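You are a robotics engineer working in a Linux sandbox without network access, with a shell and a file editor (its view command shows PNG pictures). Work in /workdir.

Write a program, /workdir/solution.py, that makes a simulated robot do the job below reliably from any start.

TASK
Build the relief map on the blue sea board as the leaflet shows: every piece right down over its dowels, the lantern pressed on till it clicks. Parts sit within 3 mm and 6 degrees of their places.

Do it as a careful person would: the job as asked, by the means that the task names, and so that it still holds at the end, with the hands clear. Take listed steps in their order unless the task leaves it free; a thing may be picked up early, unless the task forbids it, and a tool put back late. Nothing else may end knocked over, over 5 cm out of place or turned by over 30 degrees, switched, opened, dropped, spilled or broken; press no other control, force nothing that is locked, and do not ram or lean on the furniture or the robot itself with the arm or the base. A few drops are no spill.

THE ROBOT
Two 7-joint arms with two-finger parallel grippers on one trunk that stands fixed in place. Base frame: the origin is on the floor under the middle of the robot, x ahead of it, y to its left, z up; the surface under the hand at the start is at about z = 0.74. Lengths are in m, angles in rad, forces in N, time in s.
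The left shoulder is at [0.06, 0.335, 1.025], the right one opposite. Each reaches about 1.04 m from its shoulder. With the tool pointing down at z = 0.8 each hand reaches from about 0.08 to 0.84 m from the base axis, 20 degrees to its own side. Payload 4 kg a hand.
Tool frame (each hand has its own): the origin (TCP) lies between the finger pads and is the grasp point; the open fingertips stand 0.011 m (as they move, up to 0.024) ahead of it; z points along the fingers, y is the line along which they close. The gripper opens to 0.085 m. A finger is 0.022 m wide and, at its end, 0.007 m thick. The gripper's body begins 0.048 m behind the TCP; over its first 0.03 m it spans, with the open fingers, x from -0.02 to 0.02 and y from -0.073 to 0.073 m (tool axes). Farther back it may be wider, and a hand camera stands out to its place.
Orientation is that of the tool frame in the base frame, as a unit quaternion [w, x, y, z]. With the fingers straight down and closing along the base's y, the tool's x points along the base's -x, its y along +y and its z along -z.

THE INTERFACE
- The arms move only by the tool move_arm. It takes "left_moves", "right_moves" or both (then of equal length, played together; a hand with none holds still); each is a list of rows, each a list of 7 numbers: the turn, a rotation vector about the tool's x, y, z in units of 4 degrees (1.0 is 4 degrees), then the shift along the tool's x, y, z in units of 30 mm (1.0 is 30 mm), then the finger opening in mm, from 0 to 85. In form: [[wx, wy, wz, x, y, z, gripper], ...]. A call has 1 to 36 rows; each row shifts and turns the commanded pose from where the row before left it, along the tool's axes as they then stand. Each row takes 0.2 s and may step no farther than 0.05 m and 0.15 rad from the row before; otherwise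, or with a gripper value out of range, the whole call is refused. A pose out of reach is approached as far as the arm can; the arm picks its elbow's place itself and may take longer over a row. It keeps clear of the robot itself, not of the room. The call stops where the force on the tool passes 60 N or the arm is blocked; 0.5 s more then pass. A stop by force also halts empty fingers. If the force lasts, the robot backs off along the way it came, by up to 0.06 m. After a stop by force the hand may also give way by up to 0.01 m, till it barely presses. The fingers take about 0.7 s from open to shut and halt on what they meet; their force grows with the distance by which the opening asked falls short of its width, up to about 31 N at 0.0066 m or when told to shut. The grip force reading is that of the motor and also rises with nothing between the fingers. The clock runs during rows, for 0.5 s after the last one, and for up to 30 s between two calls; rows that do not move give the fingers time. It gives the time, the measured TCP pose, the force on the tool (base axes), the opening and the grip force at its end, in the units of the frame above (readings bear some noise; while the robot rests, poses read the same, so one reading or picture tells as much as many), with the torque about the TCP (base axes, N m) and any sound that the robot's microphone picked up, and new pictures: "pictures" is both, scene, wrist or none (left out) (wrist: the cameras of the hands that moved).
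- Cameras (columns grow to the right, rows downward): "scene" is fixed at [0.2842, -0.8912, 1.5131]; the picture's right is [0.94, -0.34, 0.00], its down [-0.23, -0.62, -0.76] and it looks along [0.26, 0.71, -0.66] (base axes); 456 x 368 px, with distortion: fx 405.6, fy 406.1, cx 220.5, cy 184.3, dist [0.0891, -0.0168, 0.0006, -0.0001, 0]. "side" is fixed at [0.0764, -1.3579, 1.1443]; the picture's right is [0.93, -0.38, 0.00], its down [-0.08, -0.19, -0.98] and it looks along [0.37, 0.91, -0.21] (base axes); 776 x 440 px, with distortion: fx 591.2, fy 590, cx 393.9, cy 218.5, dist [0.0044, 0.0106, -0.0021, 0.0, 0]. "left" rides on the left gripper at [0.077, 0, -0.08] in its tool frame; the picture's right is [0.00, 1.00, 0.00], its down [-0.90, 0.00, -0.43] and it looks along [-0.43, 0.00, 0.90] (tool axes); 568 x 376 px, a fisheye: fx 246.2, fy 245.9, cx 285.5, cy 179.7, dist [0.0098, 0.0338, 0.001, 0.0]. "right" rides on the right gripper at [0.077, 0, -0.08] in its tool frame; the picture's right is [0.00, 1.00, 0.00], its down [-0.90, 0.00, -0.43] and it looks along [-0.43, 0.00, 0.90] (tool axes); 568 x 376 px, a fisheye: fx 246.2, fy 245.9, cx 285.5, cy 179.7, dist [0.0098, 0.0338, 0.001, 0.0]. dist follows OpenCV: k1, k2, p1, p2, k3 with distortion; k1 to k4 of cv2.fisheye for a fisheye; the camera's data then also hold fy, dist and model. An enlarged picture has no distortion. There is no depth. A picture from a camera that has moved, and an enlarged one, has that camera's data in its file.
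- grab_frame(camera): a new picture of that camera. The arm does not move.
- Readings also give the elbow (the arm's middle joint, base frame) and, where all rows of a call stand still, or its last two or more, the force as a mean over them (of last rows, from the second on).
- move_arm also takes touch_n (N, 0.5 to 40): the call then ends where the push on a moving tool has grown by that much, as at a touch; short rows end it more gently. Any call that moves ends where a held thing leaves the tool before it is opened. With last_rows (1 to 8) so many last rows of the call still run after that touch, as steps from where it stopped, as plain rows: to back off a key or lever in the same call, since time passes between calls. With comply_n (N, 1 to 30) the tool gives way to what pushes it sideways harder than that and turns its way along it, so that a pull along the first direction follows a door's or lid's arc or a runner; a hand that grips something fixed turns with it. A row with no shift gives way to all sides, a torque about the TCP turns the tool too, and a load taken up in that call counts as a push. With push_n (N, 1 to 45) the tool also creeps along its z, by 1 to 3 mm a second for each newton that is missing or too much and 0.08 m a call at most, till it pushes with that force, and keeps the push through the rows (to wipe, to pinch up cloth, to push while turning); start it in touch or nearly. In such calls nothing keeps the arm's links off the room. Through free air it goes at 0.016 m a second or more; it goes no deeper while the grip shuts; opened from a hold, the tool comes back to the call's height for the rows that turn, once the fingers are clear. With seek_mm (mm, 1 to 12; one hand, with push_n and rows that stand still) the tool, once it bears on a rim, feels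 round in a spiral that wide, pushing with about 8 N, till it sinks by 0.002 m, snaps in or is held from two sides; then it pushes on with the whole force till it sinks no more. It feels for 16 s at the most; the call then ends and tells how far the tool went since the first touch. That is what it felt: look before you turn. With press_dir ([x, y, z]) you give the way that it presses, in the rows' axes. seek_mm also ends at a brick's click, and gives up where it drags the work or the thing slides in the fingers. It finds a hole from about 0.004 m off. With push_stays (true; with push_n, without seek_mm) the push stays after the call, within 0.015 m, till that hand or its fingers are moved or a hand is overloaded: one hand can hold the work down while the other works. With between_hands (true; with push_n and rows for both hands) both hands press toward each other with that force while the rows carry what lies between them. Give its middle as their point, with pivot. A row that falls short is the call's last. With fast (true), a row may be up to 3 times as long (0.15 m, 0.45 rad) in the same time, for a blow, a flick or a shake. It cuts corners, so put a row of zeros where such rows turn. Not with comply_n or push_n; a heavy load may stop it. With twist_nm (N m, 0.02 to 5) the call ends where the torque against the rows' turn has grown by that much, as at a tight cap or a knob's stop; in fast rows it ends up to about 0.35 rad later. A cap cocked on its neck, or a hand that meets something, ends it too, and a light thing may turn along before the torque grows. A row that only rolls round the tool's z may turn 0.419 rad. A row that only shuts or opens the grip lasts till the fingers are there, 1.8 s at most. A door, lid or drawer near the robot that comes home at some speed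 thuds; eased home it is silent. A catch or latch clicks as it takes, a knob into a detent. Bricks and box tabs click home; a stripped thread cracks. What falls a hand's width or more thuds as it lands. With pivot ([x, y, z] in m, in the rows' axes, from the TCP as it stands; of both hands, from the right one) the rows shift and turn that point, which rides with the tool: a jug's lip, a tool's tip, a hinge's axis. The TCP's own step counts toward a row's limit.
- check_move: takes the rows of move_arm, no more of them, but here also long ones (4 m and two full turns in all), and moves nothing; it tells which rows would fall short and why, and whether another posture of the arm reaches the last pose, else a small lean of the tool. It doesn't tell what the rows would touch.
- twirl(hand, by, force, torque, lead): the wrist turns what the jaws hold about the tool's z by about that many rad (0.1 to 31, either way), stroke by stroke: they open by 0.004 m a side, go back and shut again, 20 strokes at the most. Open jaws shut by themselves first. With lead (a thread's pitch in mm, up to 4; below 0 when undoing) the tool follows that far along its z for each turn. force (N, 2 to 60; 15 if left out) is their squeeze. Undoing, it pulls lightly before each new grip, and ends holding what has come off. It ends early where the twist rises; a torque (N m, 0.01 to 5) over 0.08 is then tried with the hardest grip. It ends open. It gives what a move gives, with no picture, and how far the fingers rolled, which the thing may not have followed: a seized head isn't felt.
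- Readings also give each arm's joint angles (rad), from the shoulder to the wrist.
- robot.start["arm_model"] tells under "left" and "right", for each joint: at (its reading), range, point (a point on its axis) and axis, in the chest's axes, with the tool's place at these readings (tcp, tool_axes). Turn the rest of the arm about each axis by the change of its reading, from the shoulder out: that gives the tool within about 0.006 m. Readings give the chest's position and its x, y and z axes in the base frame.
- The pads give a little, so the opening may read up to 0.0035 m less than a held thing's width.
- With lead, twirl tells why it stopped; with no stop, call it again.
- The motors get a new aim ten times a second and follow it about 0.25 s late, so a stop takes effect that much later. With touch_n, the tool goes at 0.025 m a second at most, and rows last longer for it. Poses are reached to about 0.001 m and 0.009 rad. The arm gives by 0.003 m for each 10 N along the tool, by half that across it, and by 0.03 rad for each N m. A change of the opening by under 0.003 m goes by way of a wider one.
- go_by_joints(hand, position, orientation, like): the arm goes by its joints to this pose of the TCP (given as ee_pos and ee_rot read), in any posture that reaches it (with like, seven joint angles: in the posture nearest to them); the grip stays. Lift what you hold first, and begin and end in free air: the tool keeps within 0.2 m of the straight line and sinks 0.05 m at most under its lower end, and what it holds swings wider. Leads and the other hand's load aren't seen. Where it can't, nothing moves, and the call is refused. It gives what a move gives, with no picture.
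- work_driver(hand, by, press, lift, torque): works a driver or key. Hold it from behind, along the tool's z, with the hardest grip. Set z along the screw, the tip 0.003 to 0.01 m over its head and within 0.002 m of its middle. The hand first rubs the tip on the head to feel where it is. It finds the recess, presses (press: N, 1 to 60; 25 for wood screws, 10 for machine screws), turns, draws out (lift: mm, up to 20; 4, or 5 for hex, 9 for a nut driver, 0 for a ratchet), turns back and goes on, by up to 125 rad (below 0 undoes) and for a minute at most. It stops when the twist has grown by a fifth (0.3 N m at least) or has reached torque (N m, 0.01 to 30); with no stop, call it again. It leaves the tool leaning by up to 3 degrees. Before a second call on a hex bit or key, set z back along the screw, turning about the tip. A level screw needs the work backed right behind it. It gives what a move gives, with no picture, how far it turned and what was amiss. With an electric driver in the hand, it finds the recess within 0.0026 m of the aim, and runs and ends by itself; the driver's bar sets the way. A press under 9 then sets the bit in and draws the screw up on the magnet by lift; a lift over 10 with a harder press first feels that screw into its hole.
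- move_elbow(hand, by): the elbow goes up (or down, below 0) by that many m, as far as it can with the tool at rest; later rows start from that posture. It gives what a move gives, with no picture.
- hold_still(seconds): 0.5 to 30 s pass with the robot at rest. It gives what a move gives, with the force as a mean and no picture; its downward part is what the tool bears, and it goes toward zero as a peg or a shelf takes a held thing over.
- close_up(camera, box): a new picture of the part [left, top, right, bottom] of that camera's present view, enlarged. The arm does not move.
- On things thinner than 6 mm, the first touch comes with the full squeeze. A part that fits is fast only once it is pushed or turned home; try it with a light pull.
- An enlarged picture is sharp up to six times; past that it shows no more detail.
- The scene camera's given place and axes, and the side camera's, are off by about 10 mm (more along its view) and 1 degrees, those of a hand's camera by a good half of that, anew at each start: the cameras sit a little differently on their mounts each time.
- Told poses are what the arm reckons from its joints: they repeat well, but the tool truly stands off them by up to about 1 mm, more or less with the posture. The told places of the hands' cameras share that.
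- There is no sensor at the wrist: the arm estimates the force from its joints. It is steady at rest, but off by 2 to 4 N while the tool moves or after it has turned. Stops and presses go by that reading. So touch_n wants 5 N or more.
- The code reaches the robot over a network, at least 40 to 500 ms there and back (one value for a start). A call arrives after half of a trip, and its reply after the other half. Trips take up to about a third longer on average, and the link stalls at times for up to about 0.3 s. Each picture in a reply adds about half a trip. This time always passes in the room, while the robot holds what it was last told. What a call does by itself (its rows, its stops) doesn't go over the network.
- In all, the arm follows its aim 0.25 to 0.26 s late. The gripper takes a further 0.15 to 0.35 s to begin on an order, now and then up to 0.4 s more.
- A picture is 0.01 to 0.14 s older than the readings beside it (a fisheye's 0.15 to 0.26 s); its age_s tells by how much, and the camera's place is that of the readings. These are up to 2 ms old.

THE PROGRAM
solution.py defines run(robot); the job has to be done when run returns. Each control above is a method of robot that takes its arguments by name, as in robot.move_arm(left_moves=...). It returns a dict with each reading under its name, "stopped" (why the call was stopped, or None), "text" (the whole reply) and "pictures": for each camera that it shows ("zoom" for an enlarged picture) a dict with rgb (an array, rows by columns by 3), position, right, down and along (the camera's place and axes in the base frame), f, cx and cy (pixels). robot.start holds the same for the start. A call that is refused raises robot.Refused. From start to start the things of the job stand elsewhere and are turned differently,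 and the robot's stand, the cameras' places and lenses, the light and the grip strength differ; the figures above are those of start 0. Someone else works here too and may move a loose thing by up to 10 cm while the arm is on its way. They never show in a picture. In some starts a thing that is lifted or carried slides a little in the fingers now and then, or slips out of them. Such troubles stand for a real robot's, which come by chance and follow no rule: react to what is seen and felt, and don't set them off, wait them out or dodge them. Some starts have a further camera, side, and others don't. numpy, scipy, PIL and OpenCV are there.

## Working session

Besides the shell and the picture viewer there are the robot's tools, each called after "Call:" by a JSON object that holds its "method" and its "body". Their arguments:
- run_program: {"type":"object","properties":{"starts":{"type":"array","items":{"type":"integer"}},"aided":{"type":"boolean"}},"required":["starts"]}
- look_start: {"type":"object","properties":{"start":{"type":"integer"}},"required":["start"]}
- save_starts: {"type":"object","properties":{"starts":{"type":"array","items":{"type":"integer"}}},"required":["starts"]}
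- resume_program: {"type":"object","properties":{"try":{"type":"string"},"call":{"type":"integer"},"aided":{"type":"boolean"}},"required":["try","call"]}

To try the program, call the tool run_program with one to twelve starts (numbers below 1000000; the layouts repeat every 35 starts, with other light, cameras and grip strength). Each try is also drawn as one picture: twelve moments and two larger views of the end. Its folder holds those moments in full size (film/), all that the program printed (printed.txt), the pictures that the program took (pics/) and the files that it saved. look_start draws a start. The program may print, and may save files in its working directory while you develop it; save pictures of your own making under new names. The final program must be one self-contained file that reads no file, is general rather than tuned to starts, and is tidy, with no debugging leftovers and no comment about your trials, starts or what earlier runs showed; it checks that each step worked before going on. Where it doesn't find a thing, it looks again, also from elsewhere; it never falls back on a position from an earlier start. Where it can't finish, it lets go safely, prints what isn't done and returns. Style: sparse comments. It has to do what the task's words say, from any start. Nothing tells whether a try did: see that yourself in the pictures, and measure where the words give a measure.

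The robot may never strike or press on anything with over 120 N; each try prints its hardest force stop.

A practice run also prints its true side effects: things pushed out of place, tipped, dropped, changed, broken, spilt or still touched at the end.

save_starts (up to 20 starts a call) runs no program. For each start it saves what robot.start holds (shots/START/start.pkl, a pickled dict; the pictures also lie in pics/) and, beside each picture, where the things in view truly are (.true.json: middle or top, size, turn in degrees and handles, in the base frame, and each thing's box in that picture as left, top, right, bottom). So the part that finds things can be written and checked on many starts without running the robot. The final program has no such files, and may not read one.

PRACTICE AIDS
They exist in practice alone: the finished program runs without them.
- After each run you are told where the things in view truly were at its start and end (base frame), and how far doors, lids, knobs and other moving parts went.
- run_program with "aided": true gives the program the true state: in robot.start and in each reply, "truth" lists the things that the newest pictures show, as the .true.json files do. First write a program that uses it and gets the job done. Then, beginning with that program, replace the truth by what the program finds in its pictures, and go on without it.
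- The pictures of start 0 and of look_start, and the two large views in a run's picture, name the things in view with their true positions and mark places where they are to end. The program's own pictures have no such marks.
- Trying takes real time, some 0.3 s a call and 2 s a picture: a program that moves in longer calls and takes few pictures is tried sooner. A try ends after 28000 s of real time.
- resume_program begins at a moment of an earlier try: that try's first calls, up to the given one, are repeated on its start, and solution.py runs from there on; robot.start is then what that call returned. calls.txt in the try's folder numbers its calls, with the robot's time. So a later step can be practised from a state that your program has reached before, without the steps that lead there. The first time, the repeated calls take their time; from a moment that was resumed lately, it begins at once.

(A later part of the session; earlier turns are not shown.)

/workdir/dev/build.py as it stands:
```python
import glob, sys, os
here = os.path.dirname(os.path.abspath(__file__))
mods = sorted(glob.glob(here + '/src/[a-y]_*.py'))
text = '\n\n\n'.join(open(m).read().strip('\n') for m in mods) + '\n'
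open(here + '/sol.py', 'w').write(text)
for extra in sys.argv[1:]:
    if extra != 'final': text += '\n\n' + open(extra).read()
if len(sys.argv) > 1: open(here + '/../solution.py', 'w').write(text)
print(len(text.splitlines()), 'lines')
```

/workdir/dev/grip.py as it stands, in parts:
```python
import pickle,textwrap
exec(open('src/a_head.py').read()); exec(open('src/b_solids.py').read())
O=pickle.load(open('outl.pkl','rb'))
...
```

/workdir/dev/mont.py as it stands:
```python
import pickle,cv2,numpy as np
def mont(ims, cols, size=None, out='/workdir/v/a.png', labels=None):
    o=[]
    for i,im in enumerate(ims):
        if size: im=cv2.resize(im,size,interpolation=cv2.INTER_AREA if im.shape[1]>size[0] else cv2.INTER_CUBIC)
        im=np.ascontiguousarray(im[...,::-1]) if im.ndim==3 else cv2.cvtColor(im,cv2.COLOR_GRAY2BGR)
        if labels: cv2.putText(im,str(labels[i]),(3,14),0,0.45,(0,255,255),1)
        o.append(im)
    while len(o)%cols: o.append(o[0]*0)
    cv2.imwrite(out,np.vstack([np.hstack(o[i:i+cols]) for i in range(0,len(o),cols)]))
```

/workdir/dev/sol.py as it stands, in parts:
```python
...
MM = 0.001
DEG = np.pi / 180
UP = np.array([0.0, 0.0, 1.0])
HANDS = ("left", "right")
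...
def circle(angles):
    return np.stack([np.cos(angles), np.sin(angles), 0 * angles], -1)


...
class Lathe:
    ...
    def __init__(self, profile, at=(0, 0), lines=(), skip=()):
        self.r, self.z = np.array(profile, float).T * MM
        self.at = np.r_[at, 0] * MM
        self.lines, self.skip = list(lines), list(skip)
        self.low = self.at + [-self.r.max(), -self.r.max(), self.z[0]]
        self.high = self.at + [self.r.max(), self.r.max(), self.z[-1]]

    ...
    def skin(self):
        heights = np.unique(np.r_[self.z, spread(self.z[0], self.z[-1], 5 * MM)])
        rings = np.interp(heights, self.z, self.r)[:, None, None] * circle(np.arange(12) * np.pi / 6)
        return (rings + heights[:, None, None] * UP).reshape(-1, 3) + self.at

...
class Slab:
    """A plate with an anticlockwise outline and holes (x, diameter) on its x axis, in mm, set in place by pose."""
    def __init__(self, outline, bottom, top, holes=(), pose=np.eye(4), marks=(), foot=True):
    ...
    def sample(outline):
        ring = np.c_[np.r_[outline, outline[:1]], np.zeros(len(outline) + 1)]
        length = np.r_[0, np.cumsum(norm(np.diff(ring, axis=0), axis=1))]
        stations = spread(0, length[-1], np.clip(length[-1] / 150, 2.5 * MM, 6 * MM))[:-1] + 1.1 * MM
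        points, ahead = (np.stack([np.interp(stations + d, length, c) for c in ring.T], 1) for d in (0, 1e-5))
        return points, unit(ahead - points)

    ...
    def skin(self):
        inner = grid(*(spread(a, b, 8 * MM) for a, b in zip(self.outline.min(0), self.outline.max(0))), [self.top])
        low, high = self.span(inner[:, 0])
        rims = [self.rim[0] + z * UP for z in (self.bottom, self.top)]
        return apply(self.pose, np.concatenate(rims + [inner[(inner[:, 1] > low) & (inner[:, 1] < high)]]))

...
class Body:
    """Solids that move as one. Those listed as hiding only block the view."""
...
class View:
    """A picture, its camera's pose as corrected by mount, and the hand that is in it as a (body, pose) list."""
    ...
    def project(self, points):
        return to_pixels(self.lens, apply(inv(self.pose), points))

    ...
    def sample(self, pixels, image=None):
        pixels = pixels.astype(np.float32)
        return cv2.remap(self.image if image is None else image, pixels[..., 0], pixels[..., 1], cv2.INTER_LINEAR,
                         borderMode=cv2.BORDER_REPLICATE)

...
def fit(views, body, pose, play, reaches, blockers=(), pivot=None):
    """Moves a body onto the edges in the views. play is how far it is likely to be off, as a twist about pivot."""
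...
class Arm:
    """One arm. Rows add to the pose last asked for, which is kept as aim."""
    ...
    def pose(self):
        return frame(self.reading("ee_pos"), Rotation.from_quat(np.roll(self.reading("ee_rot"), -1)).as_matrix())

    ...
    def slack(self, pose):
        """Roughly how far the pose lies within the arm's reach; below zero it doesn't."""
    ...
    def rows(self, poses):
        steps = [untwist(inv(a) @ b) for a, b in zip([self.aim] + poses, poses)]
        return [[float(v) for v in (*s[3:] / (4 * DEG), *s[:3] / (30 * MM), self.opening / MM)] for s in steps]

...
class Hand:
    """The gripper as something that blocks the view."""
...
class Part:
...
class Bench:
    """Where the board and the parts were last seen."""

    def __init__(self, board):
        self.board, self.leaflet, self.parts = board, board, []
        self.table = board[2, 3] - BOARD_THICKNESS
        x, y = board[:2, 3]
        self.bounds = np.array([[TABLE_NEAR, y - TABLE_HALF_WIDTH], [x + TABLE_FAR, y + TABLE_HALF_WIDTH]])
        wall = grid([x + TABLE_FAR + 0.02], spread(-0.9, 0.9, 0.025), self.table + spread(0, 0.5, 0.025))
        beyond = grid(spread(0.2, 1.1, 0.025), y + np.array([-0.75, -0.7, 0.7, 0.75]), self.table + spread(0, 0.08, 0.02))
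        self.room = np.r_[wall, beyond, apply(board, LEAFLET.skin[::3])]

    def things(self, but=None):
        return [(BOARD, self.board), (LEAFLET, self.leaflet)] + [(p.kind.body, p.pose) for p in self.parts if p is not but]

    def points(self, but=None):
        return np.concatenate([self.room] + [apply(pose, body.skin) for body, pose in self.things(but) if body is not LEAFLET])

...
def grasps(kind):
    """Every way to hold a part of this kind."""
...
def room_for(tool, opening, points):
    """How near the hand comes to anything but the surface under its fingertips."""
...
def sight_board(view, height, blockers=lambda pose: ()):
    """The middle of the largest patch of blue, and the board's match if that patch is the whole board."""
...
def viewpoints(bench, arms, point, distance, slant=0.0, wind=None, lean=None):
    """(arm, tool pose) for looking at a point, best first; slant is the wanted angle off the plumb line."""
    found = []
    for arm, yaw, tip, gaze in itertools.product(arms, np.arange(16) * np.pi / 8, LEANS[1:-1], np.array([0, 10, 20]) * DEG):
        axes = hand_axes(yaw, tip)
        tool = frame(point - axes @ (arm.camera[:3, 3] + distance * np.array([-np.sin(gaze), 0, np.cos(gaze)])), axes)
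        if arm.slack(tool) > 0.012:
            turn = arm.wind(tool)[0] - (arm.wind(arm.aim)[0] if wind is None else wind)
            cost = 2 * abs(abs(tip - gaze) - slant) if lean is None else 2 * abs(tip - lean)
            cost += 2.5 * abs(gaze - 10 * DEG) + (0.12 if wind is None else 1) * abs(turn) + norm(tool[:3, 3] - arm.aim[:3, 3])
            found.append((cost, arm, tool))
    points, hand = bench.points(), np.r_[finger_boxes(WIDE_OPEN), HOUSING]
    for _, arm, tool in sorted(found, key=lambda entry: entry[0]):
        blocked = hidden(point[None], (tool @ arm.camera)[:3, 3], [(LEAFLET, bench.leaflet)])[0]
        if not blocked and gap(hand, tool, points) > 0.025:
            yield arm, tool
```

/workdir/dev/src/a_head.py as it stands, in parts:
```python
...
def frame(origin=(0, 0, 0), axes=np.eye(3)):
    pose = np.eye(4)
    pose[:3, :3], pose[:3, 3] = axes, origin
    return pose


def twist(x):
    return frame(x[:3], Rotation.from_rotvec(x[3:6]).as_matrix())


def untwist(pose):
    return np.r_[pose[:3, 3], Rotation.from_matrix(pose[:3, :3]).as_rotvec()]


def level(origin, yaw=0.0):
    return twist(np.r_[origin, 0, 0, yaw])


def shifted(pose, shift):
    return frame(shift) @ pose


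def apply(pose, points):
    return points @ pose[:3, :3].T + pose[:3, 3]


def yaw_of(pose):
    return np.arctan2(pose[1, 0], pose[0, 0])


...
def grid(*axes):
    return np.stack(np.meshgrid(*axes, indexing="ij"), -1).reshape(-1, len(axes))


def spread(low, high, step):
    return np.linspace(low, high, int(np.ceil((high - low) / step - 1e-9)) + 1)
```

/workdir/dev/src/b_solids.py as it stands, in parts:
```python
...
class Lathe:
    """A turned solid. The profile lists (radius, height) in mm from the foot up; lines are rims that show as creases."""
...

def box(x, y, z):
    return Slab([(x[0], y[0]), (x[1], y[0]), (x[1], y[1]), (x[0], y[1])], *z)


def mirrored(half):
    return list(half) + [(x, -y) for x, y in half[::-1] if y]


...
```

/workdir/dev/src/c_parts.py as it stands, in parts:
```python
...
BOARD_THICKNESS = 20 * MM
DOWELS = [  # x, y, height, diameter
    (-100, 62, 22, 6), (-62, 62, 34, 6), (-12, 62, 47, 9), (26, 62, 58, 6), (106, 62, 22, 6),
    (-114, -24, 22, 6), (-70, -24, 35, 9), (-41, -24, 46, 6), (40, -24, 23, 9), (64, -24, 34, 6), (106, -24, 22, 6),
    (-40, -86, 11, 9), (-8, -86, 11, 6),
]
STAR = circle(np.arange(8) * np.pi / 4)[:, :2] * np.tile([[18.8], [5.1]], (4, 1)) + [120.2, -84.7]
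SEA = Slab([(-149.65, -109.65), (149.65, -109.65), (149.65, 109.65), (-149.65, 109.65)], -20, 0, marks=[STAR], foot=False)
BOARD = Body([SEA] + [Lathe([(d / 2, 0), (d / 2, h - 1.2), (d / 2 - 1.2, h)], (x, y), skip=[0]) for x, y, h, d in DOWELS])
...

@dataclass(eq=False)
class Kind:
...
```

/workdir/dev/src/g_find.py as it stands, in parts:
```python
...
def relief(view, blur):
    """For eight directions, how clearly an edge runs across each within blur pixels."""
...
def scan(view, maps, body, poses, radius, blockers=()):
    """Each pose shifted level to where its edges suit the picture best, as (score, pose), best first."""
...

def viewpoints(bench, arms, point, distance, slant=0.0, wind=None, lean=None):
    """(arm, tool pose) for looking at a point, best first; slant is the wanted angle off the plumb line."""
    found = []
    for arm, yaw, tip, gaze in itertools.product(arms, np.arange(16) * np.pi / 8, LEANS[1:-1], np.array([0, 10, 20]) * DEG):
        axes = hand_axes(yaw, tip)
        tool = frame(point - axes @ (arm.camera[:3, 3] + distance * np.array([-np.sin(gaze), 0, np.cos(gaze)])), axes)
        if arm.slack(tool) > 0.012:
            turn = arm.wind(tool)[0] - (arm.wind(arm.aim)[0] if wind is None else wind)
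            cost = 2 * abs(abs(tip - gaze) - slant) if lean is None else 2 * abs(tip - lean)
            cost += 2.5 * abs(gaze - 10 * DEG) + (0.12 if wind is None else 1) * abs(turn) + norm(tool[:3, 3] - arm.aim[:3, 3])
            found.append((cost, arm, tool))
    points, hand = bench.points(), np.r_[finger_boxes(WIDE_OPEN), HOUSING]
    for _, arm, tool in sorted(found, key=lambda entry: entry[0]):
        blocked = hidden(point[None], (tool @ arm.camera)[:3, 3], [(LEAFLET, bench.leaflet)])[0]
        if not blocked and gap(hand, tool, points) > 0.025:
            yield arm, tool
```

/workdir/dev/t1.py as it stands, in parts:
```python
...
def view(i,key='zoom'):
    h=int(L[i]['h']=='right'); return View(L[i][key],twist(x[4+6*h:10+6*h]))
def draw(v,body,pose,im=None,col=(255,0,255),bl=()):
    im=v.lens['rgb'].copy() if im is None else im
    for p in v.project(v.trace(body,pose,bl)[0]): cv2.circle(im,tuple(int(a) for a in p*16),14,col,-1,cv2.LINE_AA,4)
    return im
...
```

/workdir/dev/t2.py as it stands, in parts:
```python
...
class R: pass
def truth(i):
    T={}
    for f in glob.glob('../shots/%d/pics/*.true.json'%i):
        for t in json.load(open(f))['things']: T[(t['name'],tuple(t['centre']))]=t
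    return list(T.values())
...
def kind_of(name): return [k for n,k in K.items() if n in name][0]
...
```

```bash
cd /workdir/dev; cat > t4.py <<'EOF'
from t2 import *
from mont import *
ims=[]
for i,name in ((0,'rock'),(4,'short beach'),(5,'bridge'),(19,'rock'),(14,'short grass'),(1,'bridge'),(18,'bridge'),(32,'long hill')):
    r=R(); r.start=S=pickle.load(open('../shots/%d/start.pkl'%i,'rb')); arms=[Arm(r,h) for h in HANDS]
    B=pickle.load(open('boards.pkl','rb'))[i]; b=Bench(level([*B[:2,3],.76],-np.pi/2))
    for t in truth(i): b.parts.append(Part(kind_of(t['name']),level([*t['centre'][:2],.74],t['yaw']*DEG)))
    p=[p for p in b.parts if p.kind.name==name][0]
    im=np.full((400,400,3),255,np.uint8); c=p.pose[:2,3]
    def px(q): return tuple(int(v) for v in (200-(q[1]-c[1])*700,200-(q[0]-c[0])*700))
    for q in b.points(p): cv2.circle(im,px(q),1,(int(min(255,(q[2]-.74)*2000)),0,120),-1)
    for q in apply(p.pose,p.kind.body.skin): cv2.circle(im,px(q),1,(0,160,0),-1)
    for a in arms: cv2.line(im,px(c),px(a.shoulder),(200,200,200))
    ims.append(im)
    pts=b.points(p); rows=[]
    for a in arms:
        for g in grasps(p.kind):
            t=p.pose@g.tool; s=min(a.slack(t),a.slack(shifted(t,.03*UP)))
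            if s>-.012: rows.append('%s t%.0f l%.0f s%.0f r%.0f'%(a.name[0],g.turn/DEG,g.lean/DEG,s*1000,room_for(t,min(g.width+.007,.085),pts)*1000))
    print(i,name,c,'; '.join(rows[:12]))
mont(ims,4)
EOF
python t4.py
```

```text
0 rock [ 0.864 -0.283] r t0 l20 s8 r-3; r t0 l30 s52 r-3; r t0 l40 s34 r-3; r t0 l50 s34 r-3; r t0 l60 s64 r0; r t-20 l30 s12 r-3; r t-20 l40 s38 r-3; r t-20 l50 s54 r-3; r t-20 l60 s62 r0; r t20 l20 s21 r-3; r t20 l30 s35 r-3; r t20 l60 s41 r0
4 short beach [ 0.812 -0.196] l t1 l40 s-7 r0; l t1 l50 s26 r-1; l t1 l60 s25 r0; l t-19 l40 s11 r-3; l t-31 l40 s6 r-3; l t-44 l50 s18 r-3; l t-44 l60 s31 r0; r t1 l10 s5 r-3; r t1 l20 s54 r-3; r t1 l30 s39 r-3; r t1 l40 s10 r0; r t1 l50 s28 r-1
5 bridge [ 0.858 -0.13 ] l t0 l40 s4 r0; l t-20 l40 s4 r0; l t20 l50 s2 r0; l t20 l60 s22 r0; l t-32 l40 s-11 r-0; l t-32 l50 s22 r0; l t-32 l60 s25 r0; l t-45 l60 s5 r0; r t0 l30 s27 r-1; r t0 l40 s62 r0; r t0 l50 s59 r0; r t0 l60 s79 r0
19 rock [ 0.903 -0.073] l t45 l60 s-7 r0; l t90 l40 s-11 r-3; l t90 l50 s-2 r-3; r t-45 l-30 s-4 r-3; r t90 l40 s5 r-3; r t90 l50 s33 r-3; r t90 l60 s50 r0; r t160 l40 s-7 r-3; r t160 l50 s17 r-3; r t160 l60 s32 r0; r t148 l40 s22 r-3; r t148 l50 s35 r-3
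14 short grass [ 0.875 -0.489] r t-39 l-30 s9 r8; r t51 l30 s-8 r42; r t51 l40 s15 r30; r t51 l50 s30 r15; r t51 l60 s37 r0; r t154 l40 s-3 r28; r t154 l50 s8 r17; r t154 l60 s12 r0; r t141 l30 s9 r27; r t141 l40 s38 r14; r t141 l50 s58 r7; r t141 l60 s69 r0
1 bridge [ 0.824 -0.075] l t0 l40 s24 r0; l t0 l50 s51 r0; l t0 l60 s67 r0; l t-20 l30 s12 r-3; l t-20 l40 s13 r-2; l t-20 l60 s15 r0; l t20 l60 s-12 r0; l t-32 l30 s16 r-3; l t-32 l40 s-4 r-3; l t-32 l60 s5 r0; l t-45 l30 s10 r-3; l t-45 l40 s15 r-3
18 bridge [ 0.901 -0.15 ] l t212 l60 s-11 r0; l t225 l50 s-11 r-3; r t-32 l50 s-5 r17; r t-32 l60 s2 r0; r t-45 l40 s18 r27; r t-45 l50 s41 r12; r t-45 l60 s55 r0
32 long hill [0.87  0.327] l t-26 l30 s8 r-3; l t-26 l40 s30 r-3; l t-26 l50 s45 r-3; l t-26 l60 s51 r0; l t-38 l20 s-4 r-0; l t-38 l30 s33 r-3; l t-38 l40 s65 r-3; l t-38 l50 s69 r-3; l t-38 l60 s89 r0; l t-51 l30 s54 r8; l t-51 l40 s24 r2; l t-51 l50 s25 r-2
```

View /workdir/v/a.png

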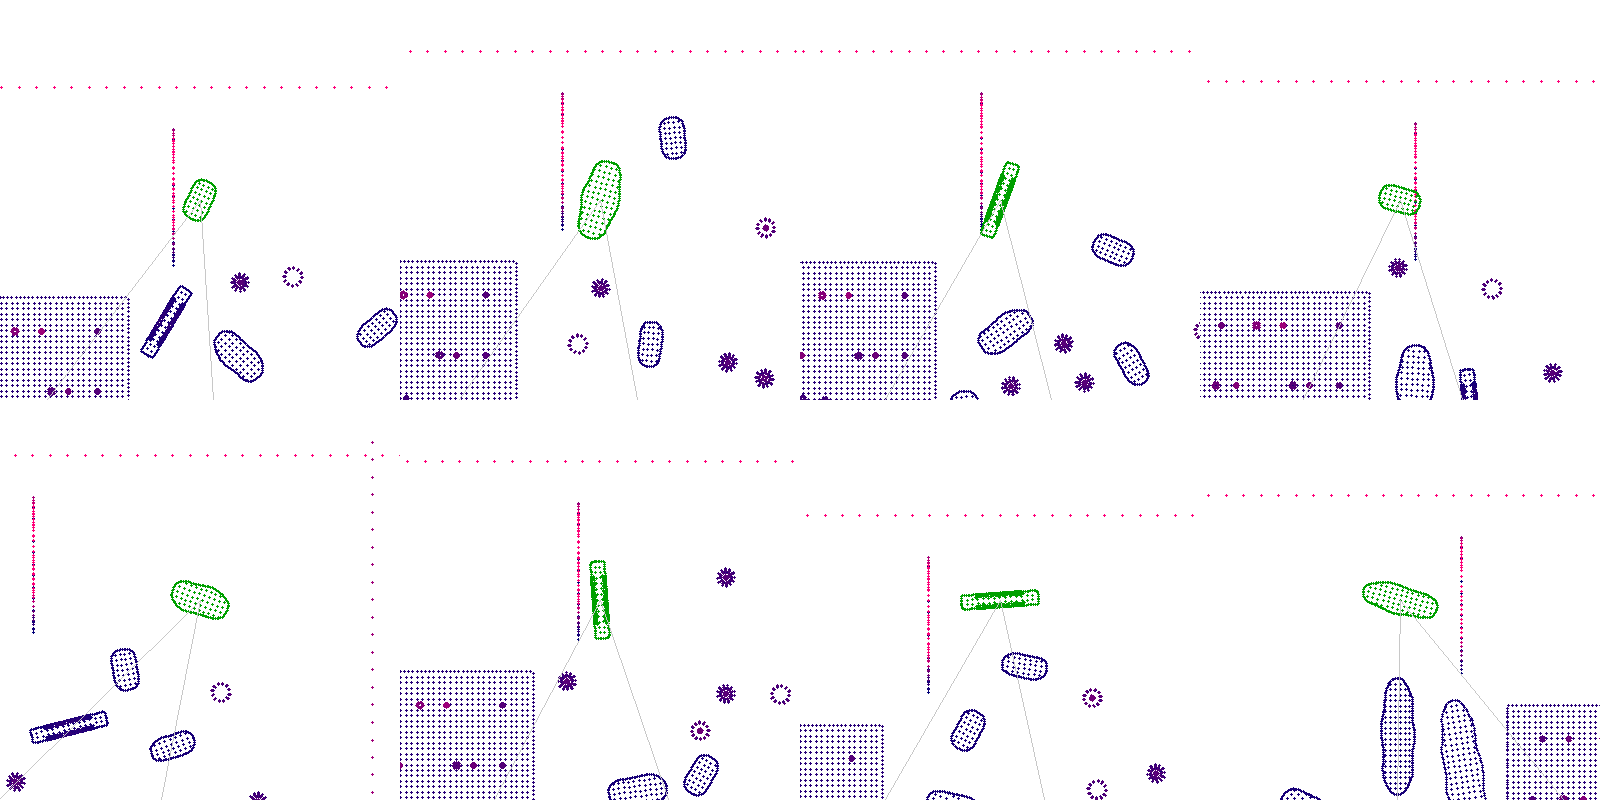

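```bash
cd /workdir/dev; cat > t5.py <<'EOF'
from t2 import *
from mont import *
ims=[];lab=[]
BB=pickle.load(open('boards.pkl','rb'))
for i in (19,5,1,4):
    S=pickle.load(open('../shots/%d/start.pkl'%i,'rb')); B=level([*BB[i][:2,3],.76],-np.pi/2)
    for c in ('scene','side','right'):
        if c not in S['pictures']: ims.append(np.zeros((400,400,3),np.uint8)); lab.append(''); continue
        v=View(S['pictures'][c]); u=v.project(apply(B,np.array([.18,.24,.06]))); h={'scene':75,'side':90,'right':90}[c]
        M=np.array([[200/h,0,200-u[0]*200/h],[0,200/h,200-u[1]*200/h]]); im=cv2.warpAffine(S['pictures'][c]['rgb'],M,(400,400),flags=cv2.INTER_CUBIC)
        for q in ([.205,.168,-.02],[.205,.29,.255],[.205,.34,-.02]):
            p=M@np.r_[v.project(apply(B,np.array(q))),1]; cv2.circle(im,(int(p[0]),int(p[1])),3,(255,0,255),-1)
        ims.append(im); lab.append('%d %s'%(i,c))
ims=[ims[k] for k in (0,3,6,9,1,4,7,10,2,5,8,11)]; lab=[lab[k] for k in (0,3,6,9,1,4,7,10,2,5,8,11)]
mont(ims,4,labels=lab)
EOF
python t5.py
```

```text
(no output)
```

View /workdir/v/a.png

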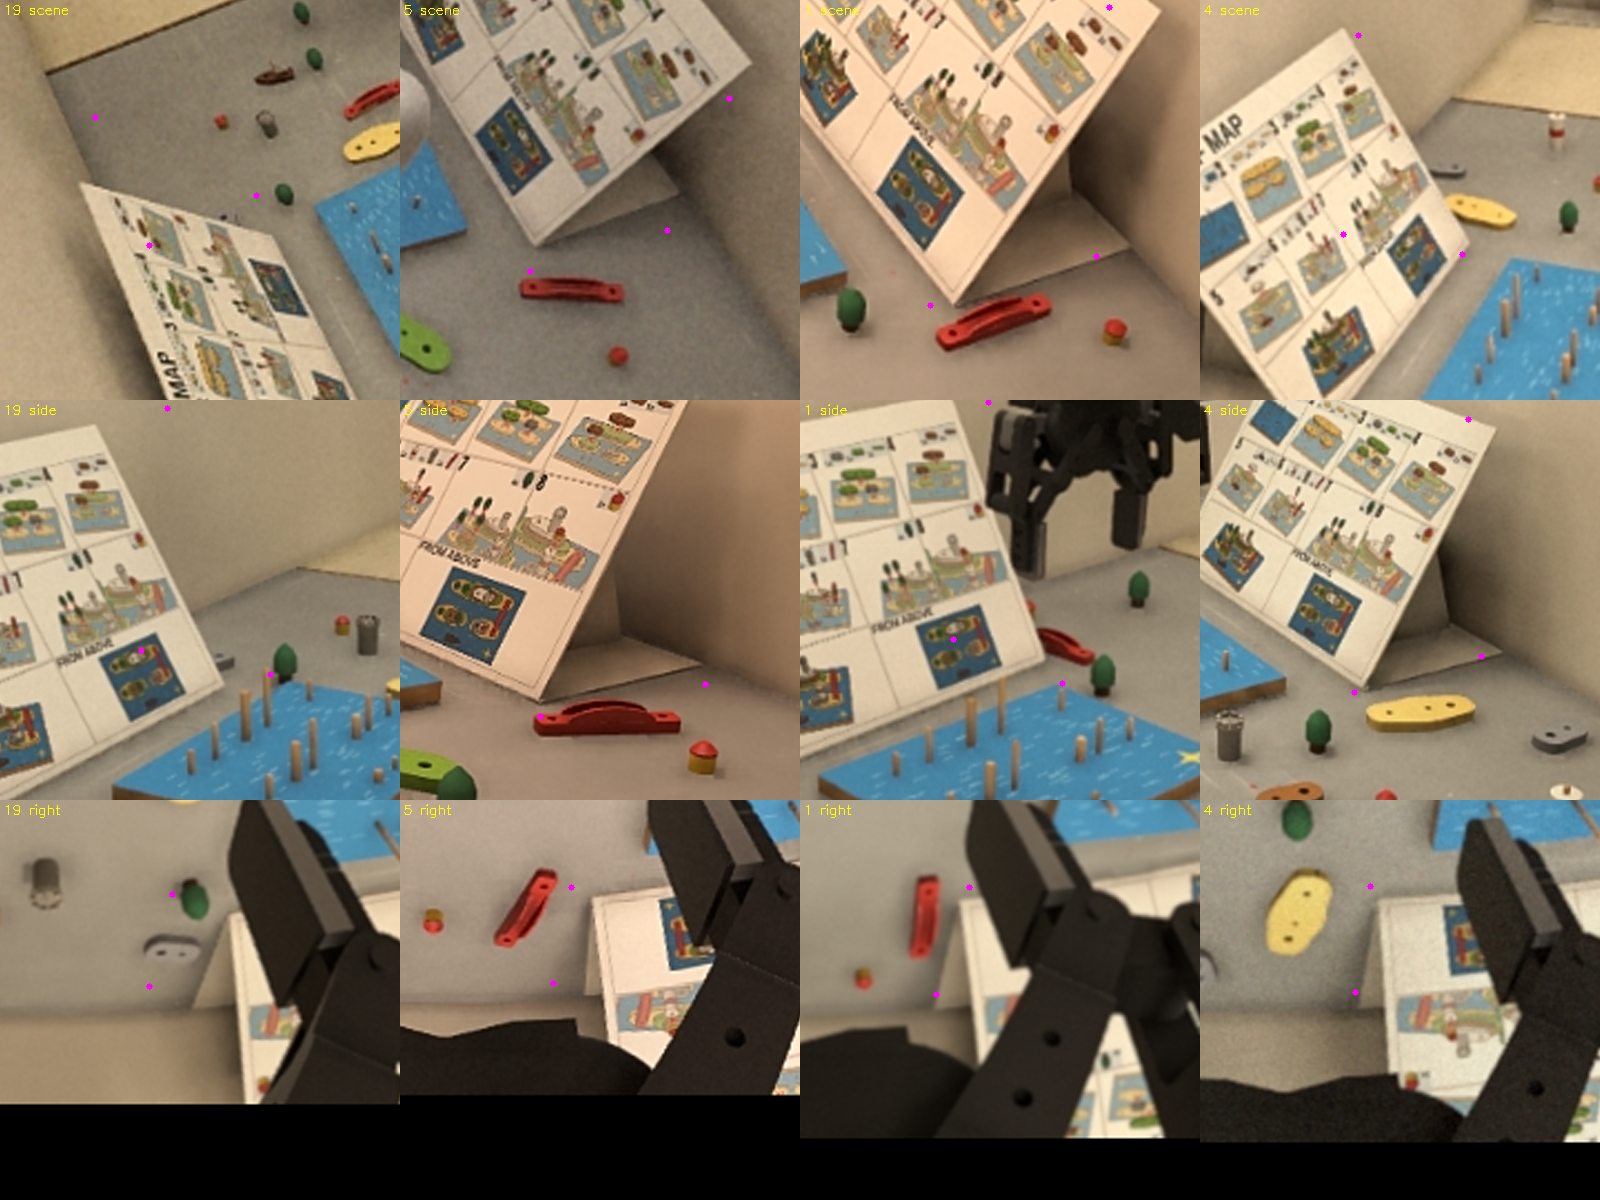

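```bash
cd /workdir/dev; cat > t6.py <<'EOF'
from t1 import *
from scipy.optimize import least_squares
B=level(x[:3],x[3])
def plate(w,l,tilt): return Body([Slab([(-w/2,0),(w/2,0),(w/2,l),(-w/2,l)],-3,0,pose=twist([0,0,0,(90-tilt)*DEG,0,0]),foot=False)])
V=[view(i,'cam') for i in (0,1,2,3,4,12,13,14,19,21,22,23,31,33,53)]
for v in V: v.hand=[(Hand(.085),v.told@inv(frame([.077,0,-.08],np.array([[0,-.9025,-.4305],[1,0,0],[0,-.4305,.9025]]))))]
res=[]
for w in (400,410,420):
  for l in (290,300,310):
    for tilt in (22,25):
        m=fit(V,plate(w,l,tilt),B@level([0,.168,-.018]),[.02,.02,.002,1e-4,1e-4,.02],np.array([12,6,3,2])*MM); res.append((m.share,w,l,tilt,untwist(inv(B)@m.pose)*1000,m.pose))
res.sort(key=lambda r:-r[0])
for r in res[:5]: print(r[:5])
r=res[0]
mont([draw(V[k],plate(*r[1:4]),r[5]) for k in (3,10,2,5,12,13)],3)
EOF
python t6.py
```

```text
(np.float64(0.6808510638297872), 400, 290, 22, array([ -6.46, 175.32, -16.08,  -0.  ,  -0.01, -19.17]))
(np.float64(0.6807339449541284), 400, 310, 22, array([ -6.33, 175.5 , -16.31,  -0.01,   0.01, -18.89]))
(np.float64(0.6778761061946903), 420, 290, 25, array([ -5.14, 175.69, -16.56,  -0.01,  -0.01, -19.3 ]))
(np.float64(0.6770186335403726), 410, 290, 25, array([ -8.65, 176.34, -17.26,  -0.03,   0.05, -18.56]))
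(np.float64(0.6768402154398564), 410, 290, 22, array([ -9.44, 176.23, -17.12,  -0.03,   0.04, -18.6 ]))
```

View /workdir/v/a.png

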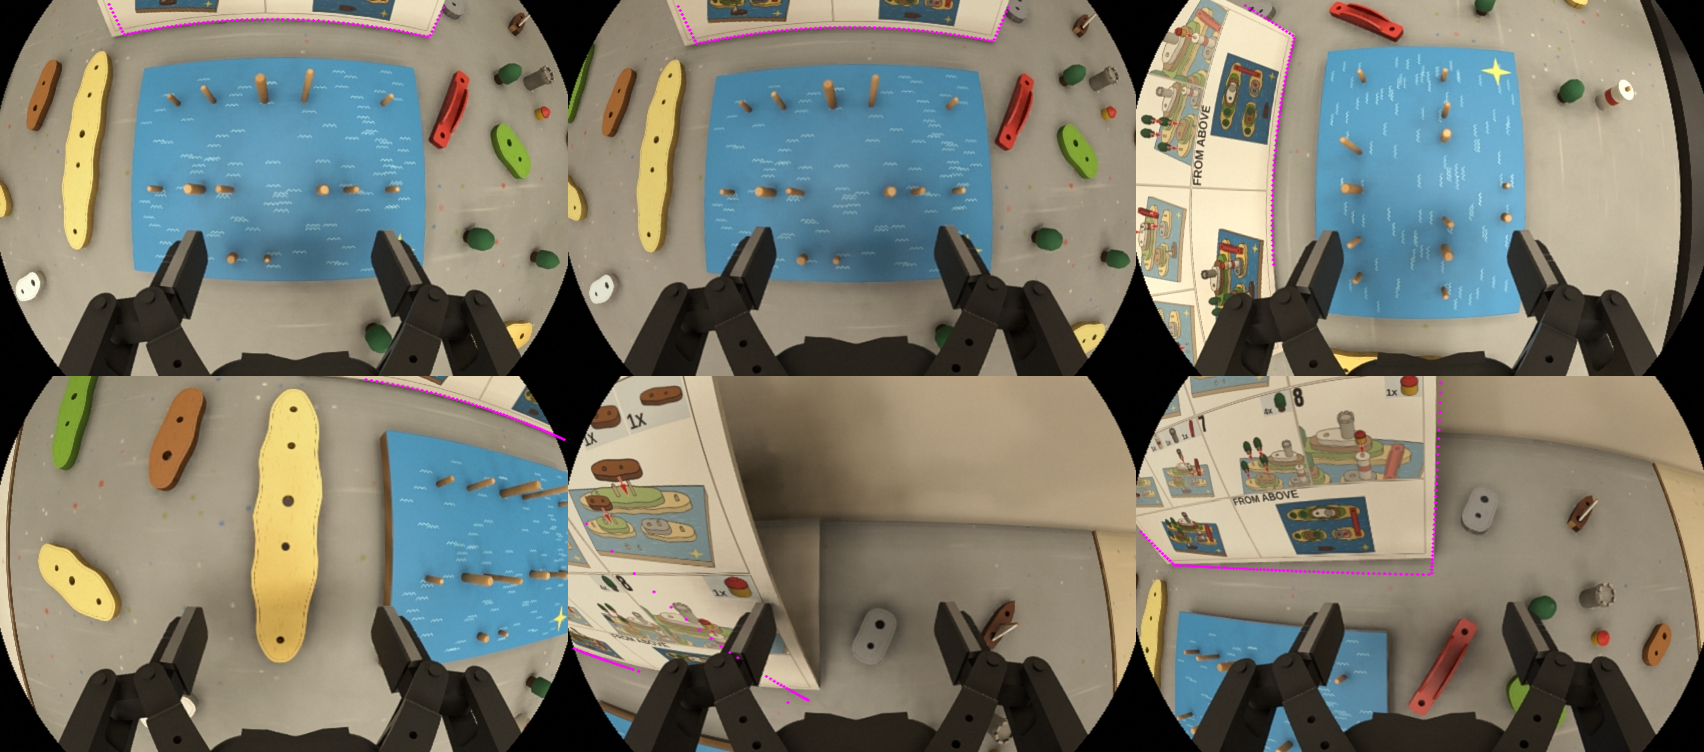

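```bash
cd /workdir/dev; grep -i -n "stop\|force" ../runs/008_start0/calls.txt | head -5; tail -5 ../runs/008_start0/printed.txt; cat > t7.py <<'EOF'
from t1 import *
B=level(x[:3],x[3])
ims=[]
S=pickle.load(open('../shots/0/start.pkl','rb'))
vs=[]
for c in ('scene','side'):
    v=View(S['pictures'][c]); m=sight_board(v,.76)[1]
    vs.append(v)
def rect(v,tilt,v0=.172):
    P=grid(spread(.33,-.02,-.001) if 0 else np.arange(330,-20,-1)*MM,np.arange(-260,260)*MM)
    Q=np.c_[P[:,1],v0+P[:,0]*np.sin(tilt*DEG),-.018+P[:,0]*np.cos(tilt*DEG)]
    im=v.sample(v.project(apply(B,Q)).reshape(350,520,2)).astype(np.uint8)
    for u in (-210,0,210): im[::4,u+260]=(255,0,255)
    for s in (0,297): im[330-s,::4]=(255,0,255)
    return im
for t in (20,25,30): ims+=[rect(view(2,'cam'),t),rect(view(21,'cam'),t),rect(vs[0],t)]
mont(ims,3,labels=[20]*3+[25]*3+[30]*3)
EOF
python t7.py
```

```text
(no output)
```

View /workdir/v/a.png

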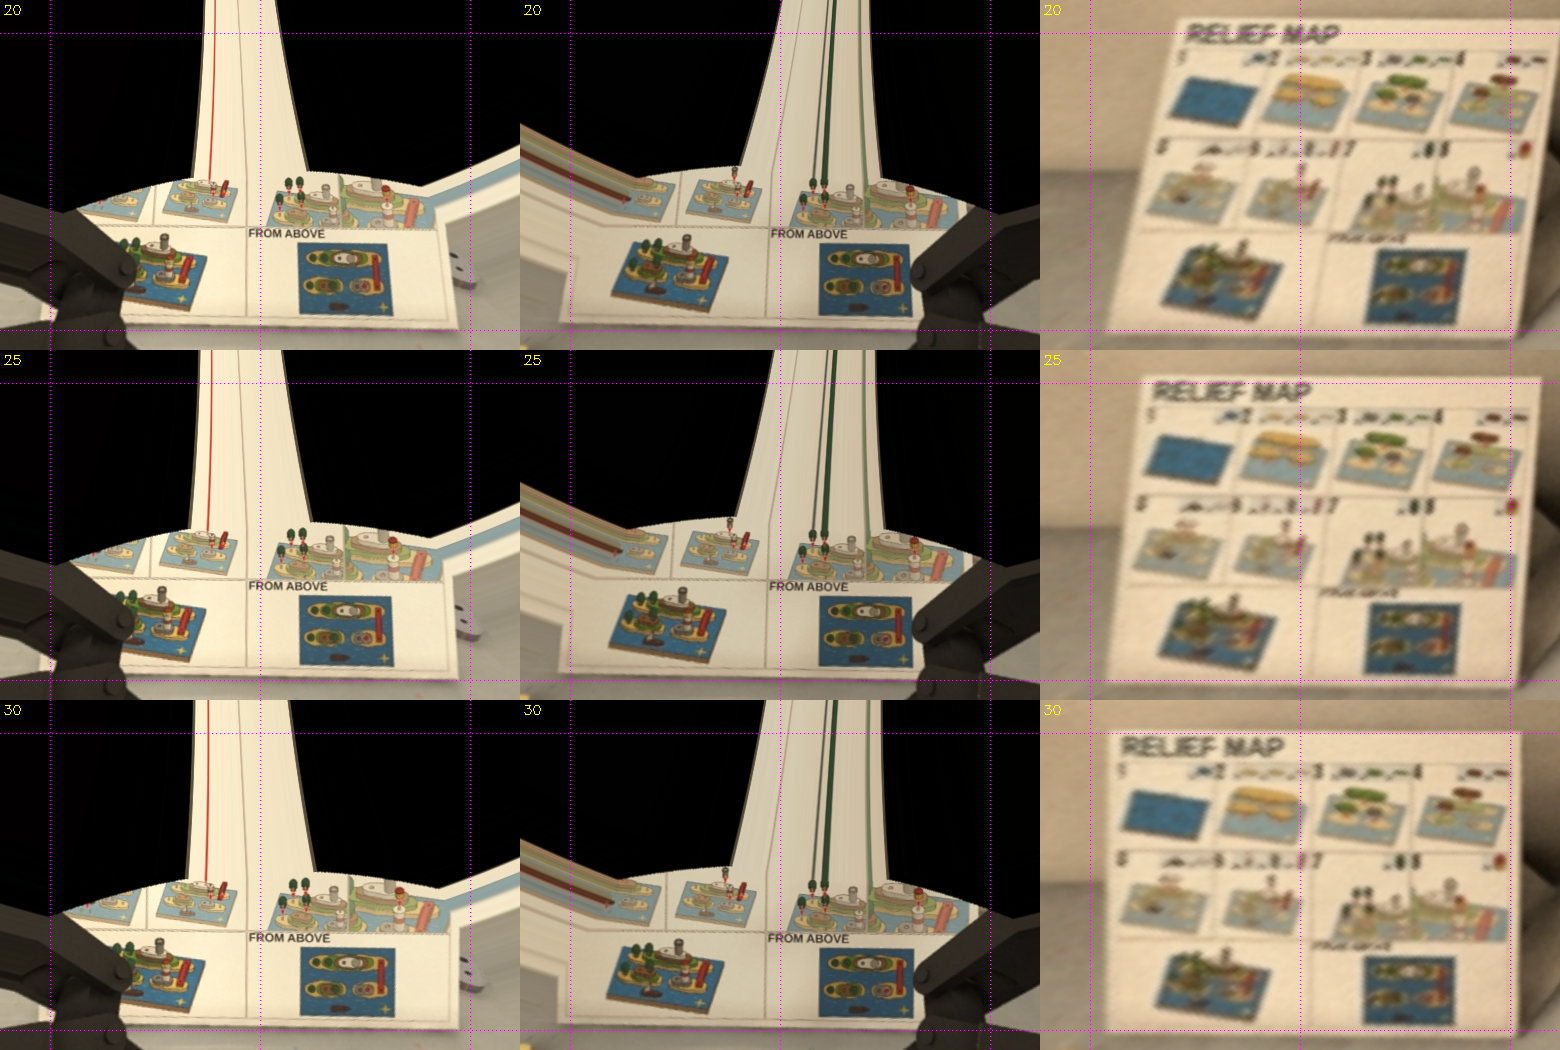

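```bash
cd /workdir/dev; python - <<'EOF'
s=open('src/c_parts.py').read()
a=s.index('SEA = Slab'); b=s.index('@dataclass(eq=False)')
s=s[:a]+'''SEA = Slab(rectangle(-149.65, -109.65, 149.65, 109.65), -20, 0, marks=[STAR], foot=False)
BOARD = Body([SEA] + [Lathe([(d / 2, 0), (d / 2, h - 1.2), (d / 2 - 1.2, h)], (x, y), skip=[0]) for x, y, h, d in DOWELS])
SHEET = Slab(rectangle(-210, 0, 210, 300), -4, 0, pose=twist([0, 0, 2 * MM, 60 * DEG, 0, 0]), foot=False,
             marks=[rectangle(51, 12, 145, 84), rectangle(-202, 8, 202, 97)])
LEAFLET = Body([SHEET], [Slab(rectangle(-210, 0, 210, 200), 0, 3), Slab(rectangle(-150, 130, 150, 200), 0, 200)])


'''+s[b:]
open('src/c_parts.py','w').write(s)
s=open('src/b_solids.py').read()
a=s.index('def box('); b=s.index('def mirrored')
s=s[:a]+'''def rectangle(x0, y0, x1, y1):
    return [(x0, y0), (x1, y0), (x1, y1), (x0, y1)]


'''+s[b:]
open('src/b_solids.py','w').write(s)
s=open('src/g_find.py').read()
s=s.replace('''def viewpoints(''','''def sight_leaflet(view, board):
    """The best match for the leaflet on its stand behind the board."""
    maps = relief(view, 2)
    poses = [board @ level((x, 0.175, -BOARD_THICKNESS), turn * DEG) for x in np.arange(-4, 5) * 0.025 for turn in (-6, -3, 0, 3, 6)]
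    matches = [fit([view], LEAFLET, pose, [0.01, 0.01, 1e-3, 1e-3, 1e-3, 0.05], np.array([6, 4, 2]) * MM)
               for _, pose in scan(view, maps, LEAFLET, poses, 0.02)[:4]]
    return max(matches, key=lambda match: match.share, default=None)


def viewpoints(''')
open('src/g_find.py','w').write(s)
EOF
python build.py; cat > t8.py <<'EOF'
from t1 import *
BB=pickle.load(open('boards.pkl','rb')); out={}; ims=[]
for i in range(35):
    S=pickle.load(open('../shots/%d/start.pkl'%i,'rb')); row=[]; best=None
    class R: start=S
    for c in ('scene','left','right'):
        v=View(S['pictures'][c])
        if c!='scene': a=Arm(R,c); v.hand=[(Hand(.085),a.pose)]
        m=sight_board(v,.76)[1]
        if m is None: continue
        t=time.time(); l=sight_leaflet(v,m.pose); t=time.time()-t
        if l:
            r=inv(m.pose)@l.pose; row.append('%s %4.0f %3.0f %4.1f s%.2f n%d'%(c[0],*r[:2,3]*1000,yaw_of(r)/DEG,l.share,l.count))
            if c!='scene' and (best is None or l.share>best[0]): best=(l.share,level([*r[:2,3],-.02],yaw_of(r)))
    out[i]=best[1]; print(i,' | '.join(row),'%.1f'%t)
pickle.dump(out,open('leaflets.pkl','wb'))
EOF
python t8.py
```

```text
957 lines
0 s  -17 178 -1.5 s0.67 n538 | l   -9 180 -1.6 s0.61 n453 | r  -15 175  0.7 s0.46 n482 1.1
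1 l    5 176  2.4 s0.52 n441 | r    1 178  3.3 s0.42 n469 1.1
2 s  -57 167  1.0 s0.70 n538 | l  -56 163  2.1 s0.66 n451 | r  -60 173  1.4 s0.52 n463 1.0
3 s   33 179  1.0 s0.78 n538 | l   34 189  0.9 s0.47 n437 | r   29 185  3.4 s0.57 n434 1.0
4 s  -29 180 -1.2 s0.80 n538 | l  -17 190 -1.6 s0.62 n451 | r  -22 187  0.6 s0.47 n468 1.0
5 l  -76 154  4.9 s0.53 n437 | r  -23 162  6.8 s0.51 n449 1.0
6 s  -75 167  0.5 s0.74 n532 | l  -76 174  0.2 s0.60 n457 | r  -72 159  1.0 s0.48 n507 1.1
7 s    5 150  1.5 s0.79 n538 | l    9 153  1.5 s0.51 n460 | r    8 164  1.3 s0.54 n445 1.0
8 s  -38 162  1.7 s0.67 n538 | l  -39 160  0.4 s0.39 n459 | r  -38 163  3.2 s0.41 n489 1.1
9 s  -19 186 -1.4 s0.69 n538 | l  -18 184 -0.7 s0.50 n457 | r -123 181 -6.0 s0.35 n508 1.1
10 s   76 165  3.5 s0.65 n538 | l   73 158  3.5 s0.41 n452 | r   75 175  2.6 s0.58 n443 1.0
11 l  -32 194 -0.6 s0.65 n457 | r  -38 188  0.1 s0.31 n481 1.1
12 s   10 164  2.7 s0.72 n538 | l -108 164  2.5 s0.35 n447 | r    4 172  1.8 s0.53 n476 1.1
13 s   30 156  0.3 s0.71 n538 | l -104 159  0.3 s0.43 n441 | r   31 157  2.3 s0.51 n452 1.1
14 s   20 156  0.0 s0.55 n538 | l   36 153 -4.1 s0.38 n440 | r   36 151 -0.3 s0.36 n447 1.0
15 l  -13 179  1.5 s0.64 n451 | r  -10 171  3.1 s0.38 n460 1.0
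16 s   90 153 -2.7 s0.67 n538 | l  -17 159 -1.2 s0.33 n444 | r   86 159 -1.4 s0.50 n486 1.1
17 l -105 171 -1.7 s0.42 n447 | r  -57 169 -1.8 s0.42 n461 1.0
18 s   -1 158  2.4 s0.81 n538 | l  -89 162  2.3 s0.44 n457 | r    4 169  2.0 s0.58 n454 1.0
19 s  -70 186 -0.7 s0.73 n538 | l  -64 192 -0.8 s0.55 n455 | r  -66 175 -1.1 s0.42 n448 1.0
20 s   -1 178  0.2 s0.69 n538 | l   -2 170 -2.1 s0.43 n439 | r    2 178  1.9 s0.59 n453 1.0
21 s  -34 170  0.4 s0.70 n538 | l  -36 164 -3.6 s0.38 n440 | r  -33 172  0.3 s0.48 n450 1.0
22 s   -7 156  1.1 s0.72 n538 | l  -99 159  0.2 s0.44 n445 | r   -8 159  2.5 s0.50 n466 1.0
23 s    2 179 -0.4 s0.69 n538 | l   -1 177 -0.7 s0.49 n443 | r  -54 187 -5.0 s0.34 n487 1.1
24 s   21 165  2.0 s0.75 n538 | l   16 159  2.6 s0.62 n449 | r   14 170  1.6 s0.50 n462 1.0
25 s   80 156 -8.1 s0.65 n538 | l  -79 185 -8.4 s0.37 n441 | r   75 157 -7.4 s0.40 n492 1.1
26 s   73 189 -0.3 s0.66 n538 | l -122 192 -0.4 s0.45 n443 1.0
27 s  -39 167 -1.3 s0.76 n538 | l  -42 169 -0.7 s0.55 n450 | r  -43 175 -1.5 s0.52 n458 1.0
28 s    2 176  1.3 s0.71 n538 | l    7 180  1.8 s0.58 n451 | r    3 176  4.1 s0.54 n477 1.1
29 s   44 180  1.9 s0.70 n538 | l   45 174  3.9 s0.42 n453 | r   42 189  1.7 s0.56 n452 1.0
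30 s   12 161  0.3 s0.70 n538 | l -124 165 -0.3 s0.41 n451 | r   12 162  2.2 s0.63 n440 1.0
31 s  106 178 -0.1 s0.73 n538 | l  -98 183  1.3 s0.42 n446 | r  102 186 -0.5 s0.52 n471 1.1
32 s    4 181 -0.7 s0.68 n538 | l    7 185 -2.4 s0.49 n461 | r    5 183  0.8 s0.63 n455 1.0
33 s    5 162  0.3 s0.65 n538 | l  -84 161  1.1 s0.41 n432 | r    5 163  1.7 s0.36 n442 1.0
34 s  -63 172 -1.9 s0.79 n538 | l  -59 169  0.2 s0.68 n453 | r  -62 172 -1.2 s0.44 n448 1.0
```

```bash
cd /workdir/dev; sed -i "s/if c!='scene' and (best is None or l.share>best\[0\])/if (best is None or l.share+.2*(c=='scene')>best[0])/; s/best=(l.share,level/best=(l.share+.2*(c=='scene'),level/" t8.py; python t8.py > /dev/null
python - <<'EOF'
import pickle,sys
sys.path.insert(0,'.')
from sol import *
L=pickle.load(open('leaflets.pkl','rb')); L[5]=level([-.023,.162,-.02],6*DEG); pickle.dump(L,open('leaflets.pkl','wb'))
s=open('src/f_plan.py').read()
s=s.replace('''    def __init__(self, board):
        self.board, self.leaflet, self.parts = board, board, []
''','''    def __init__(self, board):
        self.board, self.parts = board, []
        self.leaflets = [board @ level((x, 0.14, -BOARD_THICKNESS)) for x in (-0.15, 0.15)]  # till it has been seen
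''').replace("self.room = np.r_[wall, beyond, apply(board, LEAFLET.skin[::3])]","self.room = np.r_[wall, beyond]")
s=s.replace("return [(BOARD, self.board), (LEAFLET, self.leaflet)] + [(p.kind.body, p.pose) for p in self.parts if p is not but]",
"""fixed = [(BOARD, self.board)] + [(LEAFLET, pose) for pose in self.leaflets]
        return fixed + [(p.kind.body, p.pose) for p in self.parts if p is not but]""").replace(" if body is not LEAFLET])","])")
open('src/f_plan.py','w').write(s)
s=open('src/g_find.py').read()
s=s.replace("[(LEAFLET, bench.leaflet)]","[(LEAFLET, pose) for pose in bench.leaflets]")
open('src/g_find.py','w').write(s)
for f in ('t2.py','t4.py'):
    s=open(f).read(); s=s.replace("-np.pi/2))\n","-np.pi/2)); b.leaflets=[b.board@pickle.load(open('leaflets.pkl','rb'))[i]]\n"); open(f,'w').write(s)
EOF
python build.py; (python t2.py 0 18 > /tmp/a.txt &  python t2.py 18 35 > /tmp/b.txt; wait); cat /tmp/a.txt /tmp/b.txt | cut -d']' -f2 | cut -c4- | cat -n
```

```text
959 lines
     1	 **rock NONE(0) d0.81 a-28 lg:S3 6s
     2	 bri:3 3s
     3	 lh:SR-45/12 4s
     4	 lh:S4 sno:S3 7s
     5	 roc:S4 6s
     6	 roc:S3 lg:S4 7s
     7	 sh:SR-90/7 6s
     8	  3s
     9	 lh:SR20/11 5s
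    10	 roc:SR-90/6 lh:S5 tre:S4 9s
    11	  3s
    12	  3s
    13	 roc:SR-90/7 6s
    14	 roc:SR-90/7 lh:S4 7s
    15	 sg:SR-45/12 lh:S3 sno:S3 12s
    16	 sg:S3 lh:SR-20/11 7s
    17	 lh:SR-20/12 5s
    18	 **snow NONE(0) d0.80 a-25 tre:S4 3s
    19	 sh:S5 lh:SR32/11 bri:SR-45/12 11s
    20	 roc:SR-20/12 lh:SR45/12 7s
    21	 lh:S4 5s
    22	 bri:3 3s
    23	 tre:4 2s
    24	  3s
    25	 sb:S4 bri:SR-32/12 6s
    26	  3s
    27	 lg:SR20/11 4s
    28	 lh:S4 5s
    29	 roc:SR-32/12 6s
    30	 sh:4 3s
    31	 sno:S4 7s
    32	 sh:S4 lh:SR-20/9 9s
    33	 **long hill NONE(0) d0.81 a76 3s
    34	 lh:S5 4s
    35	  3s
```

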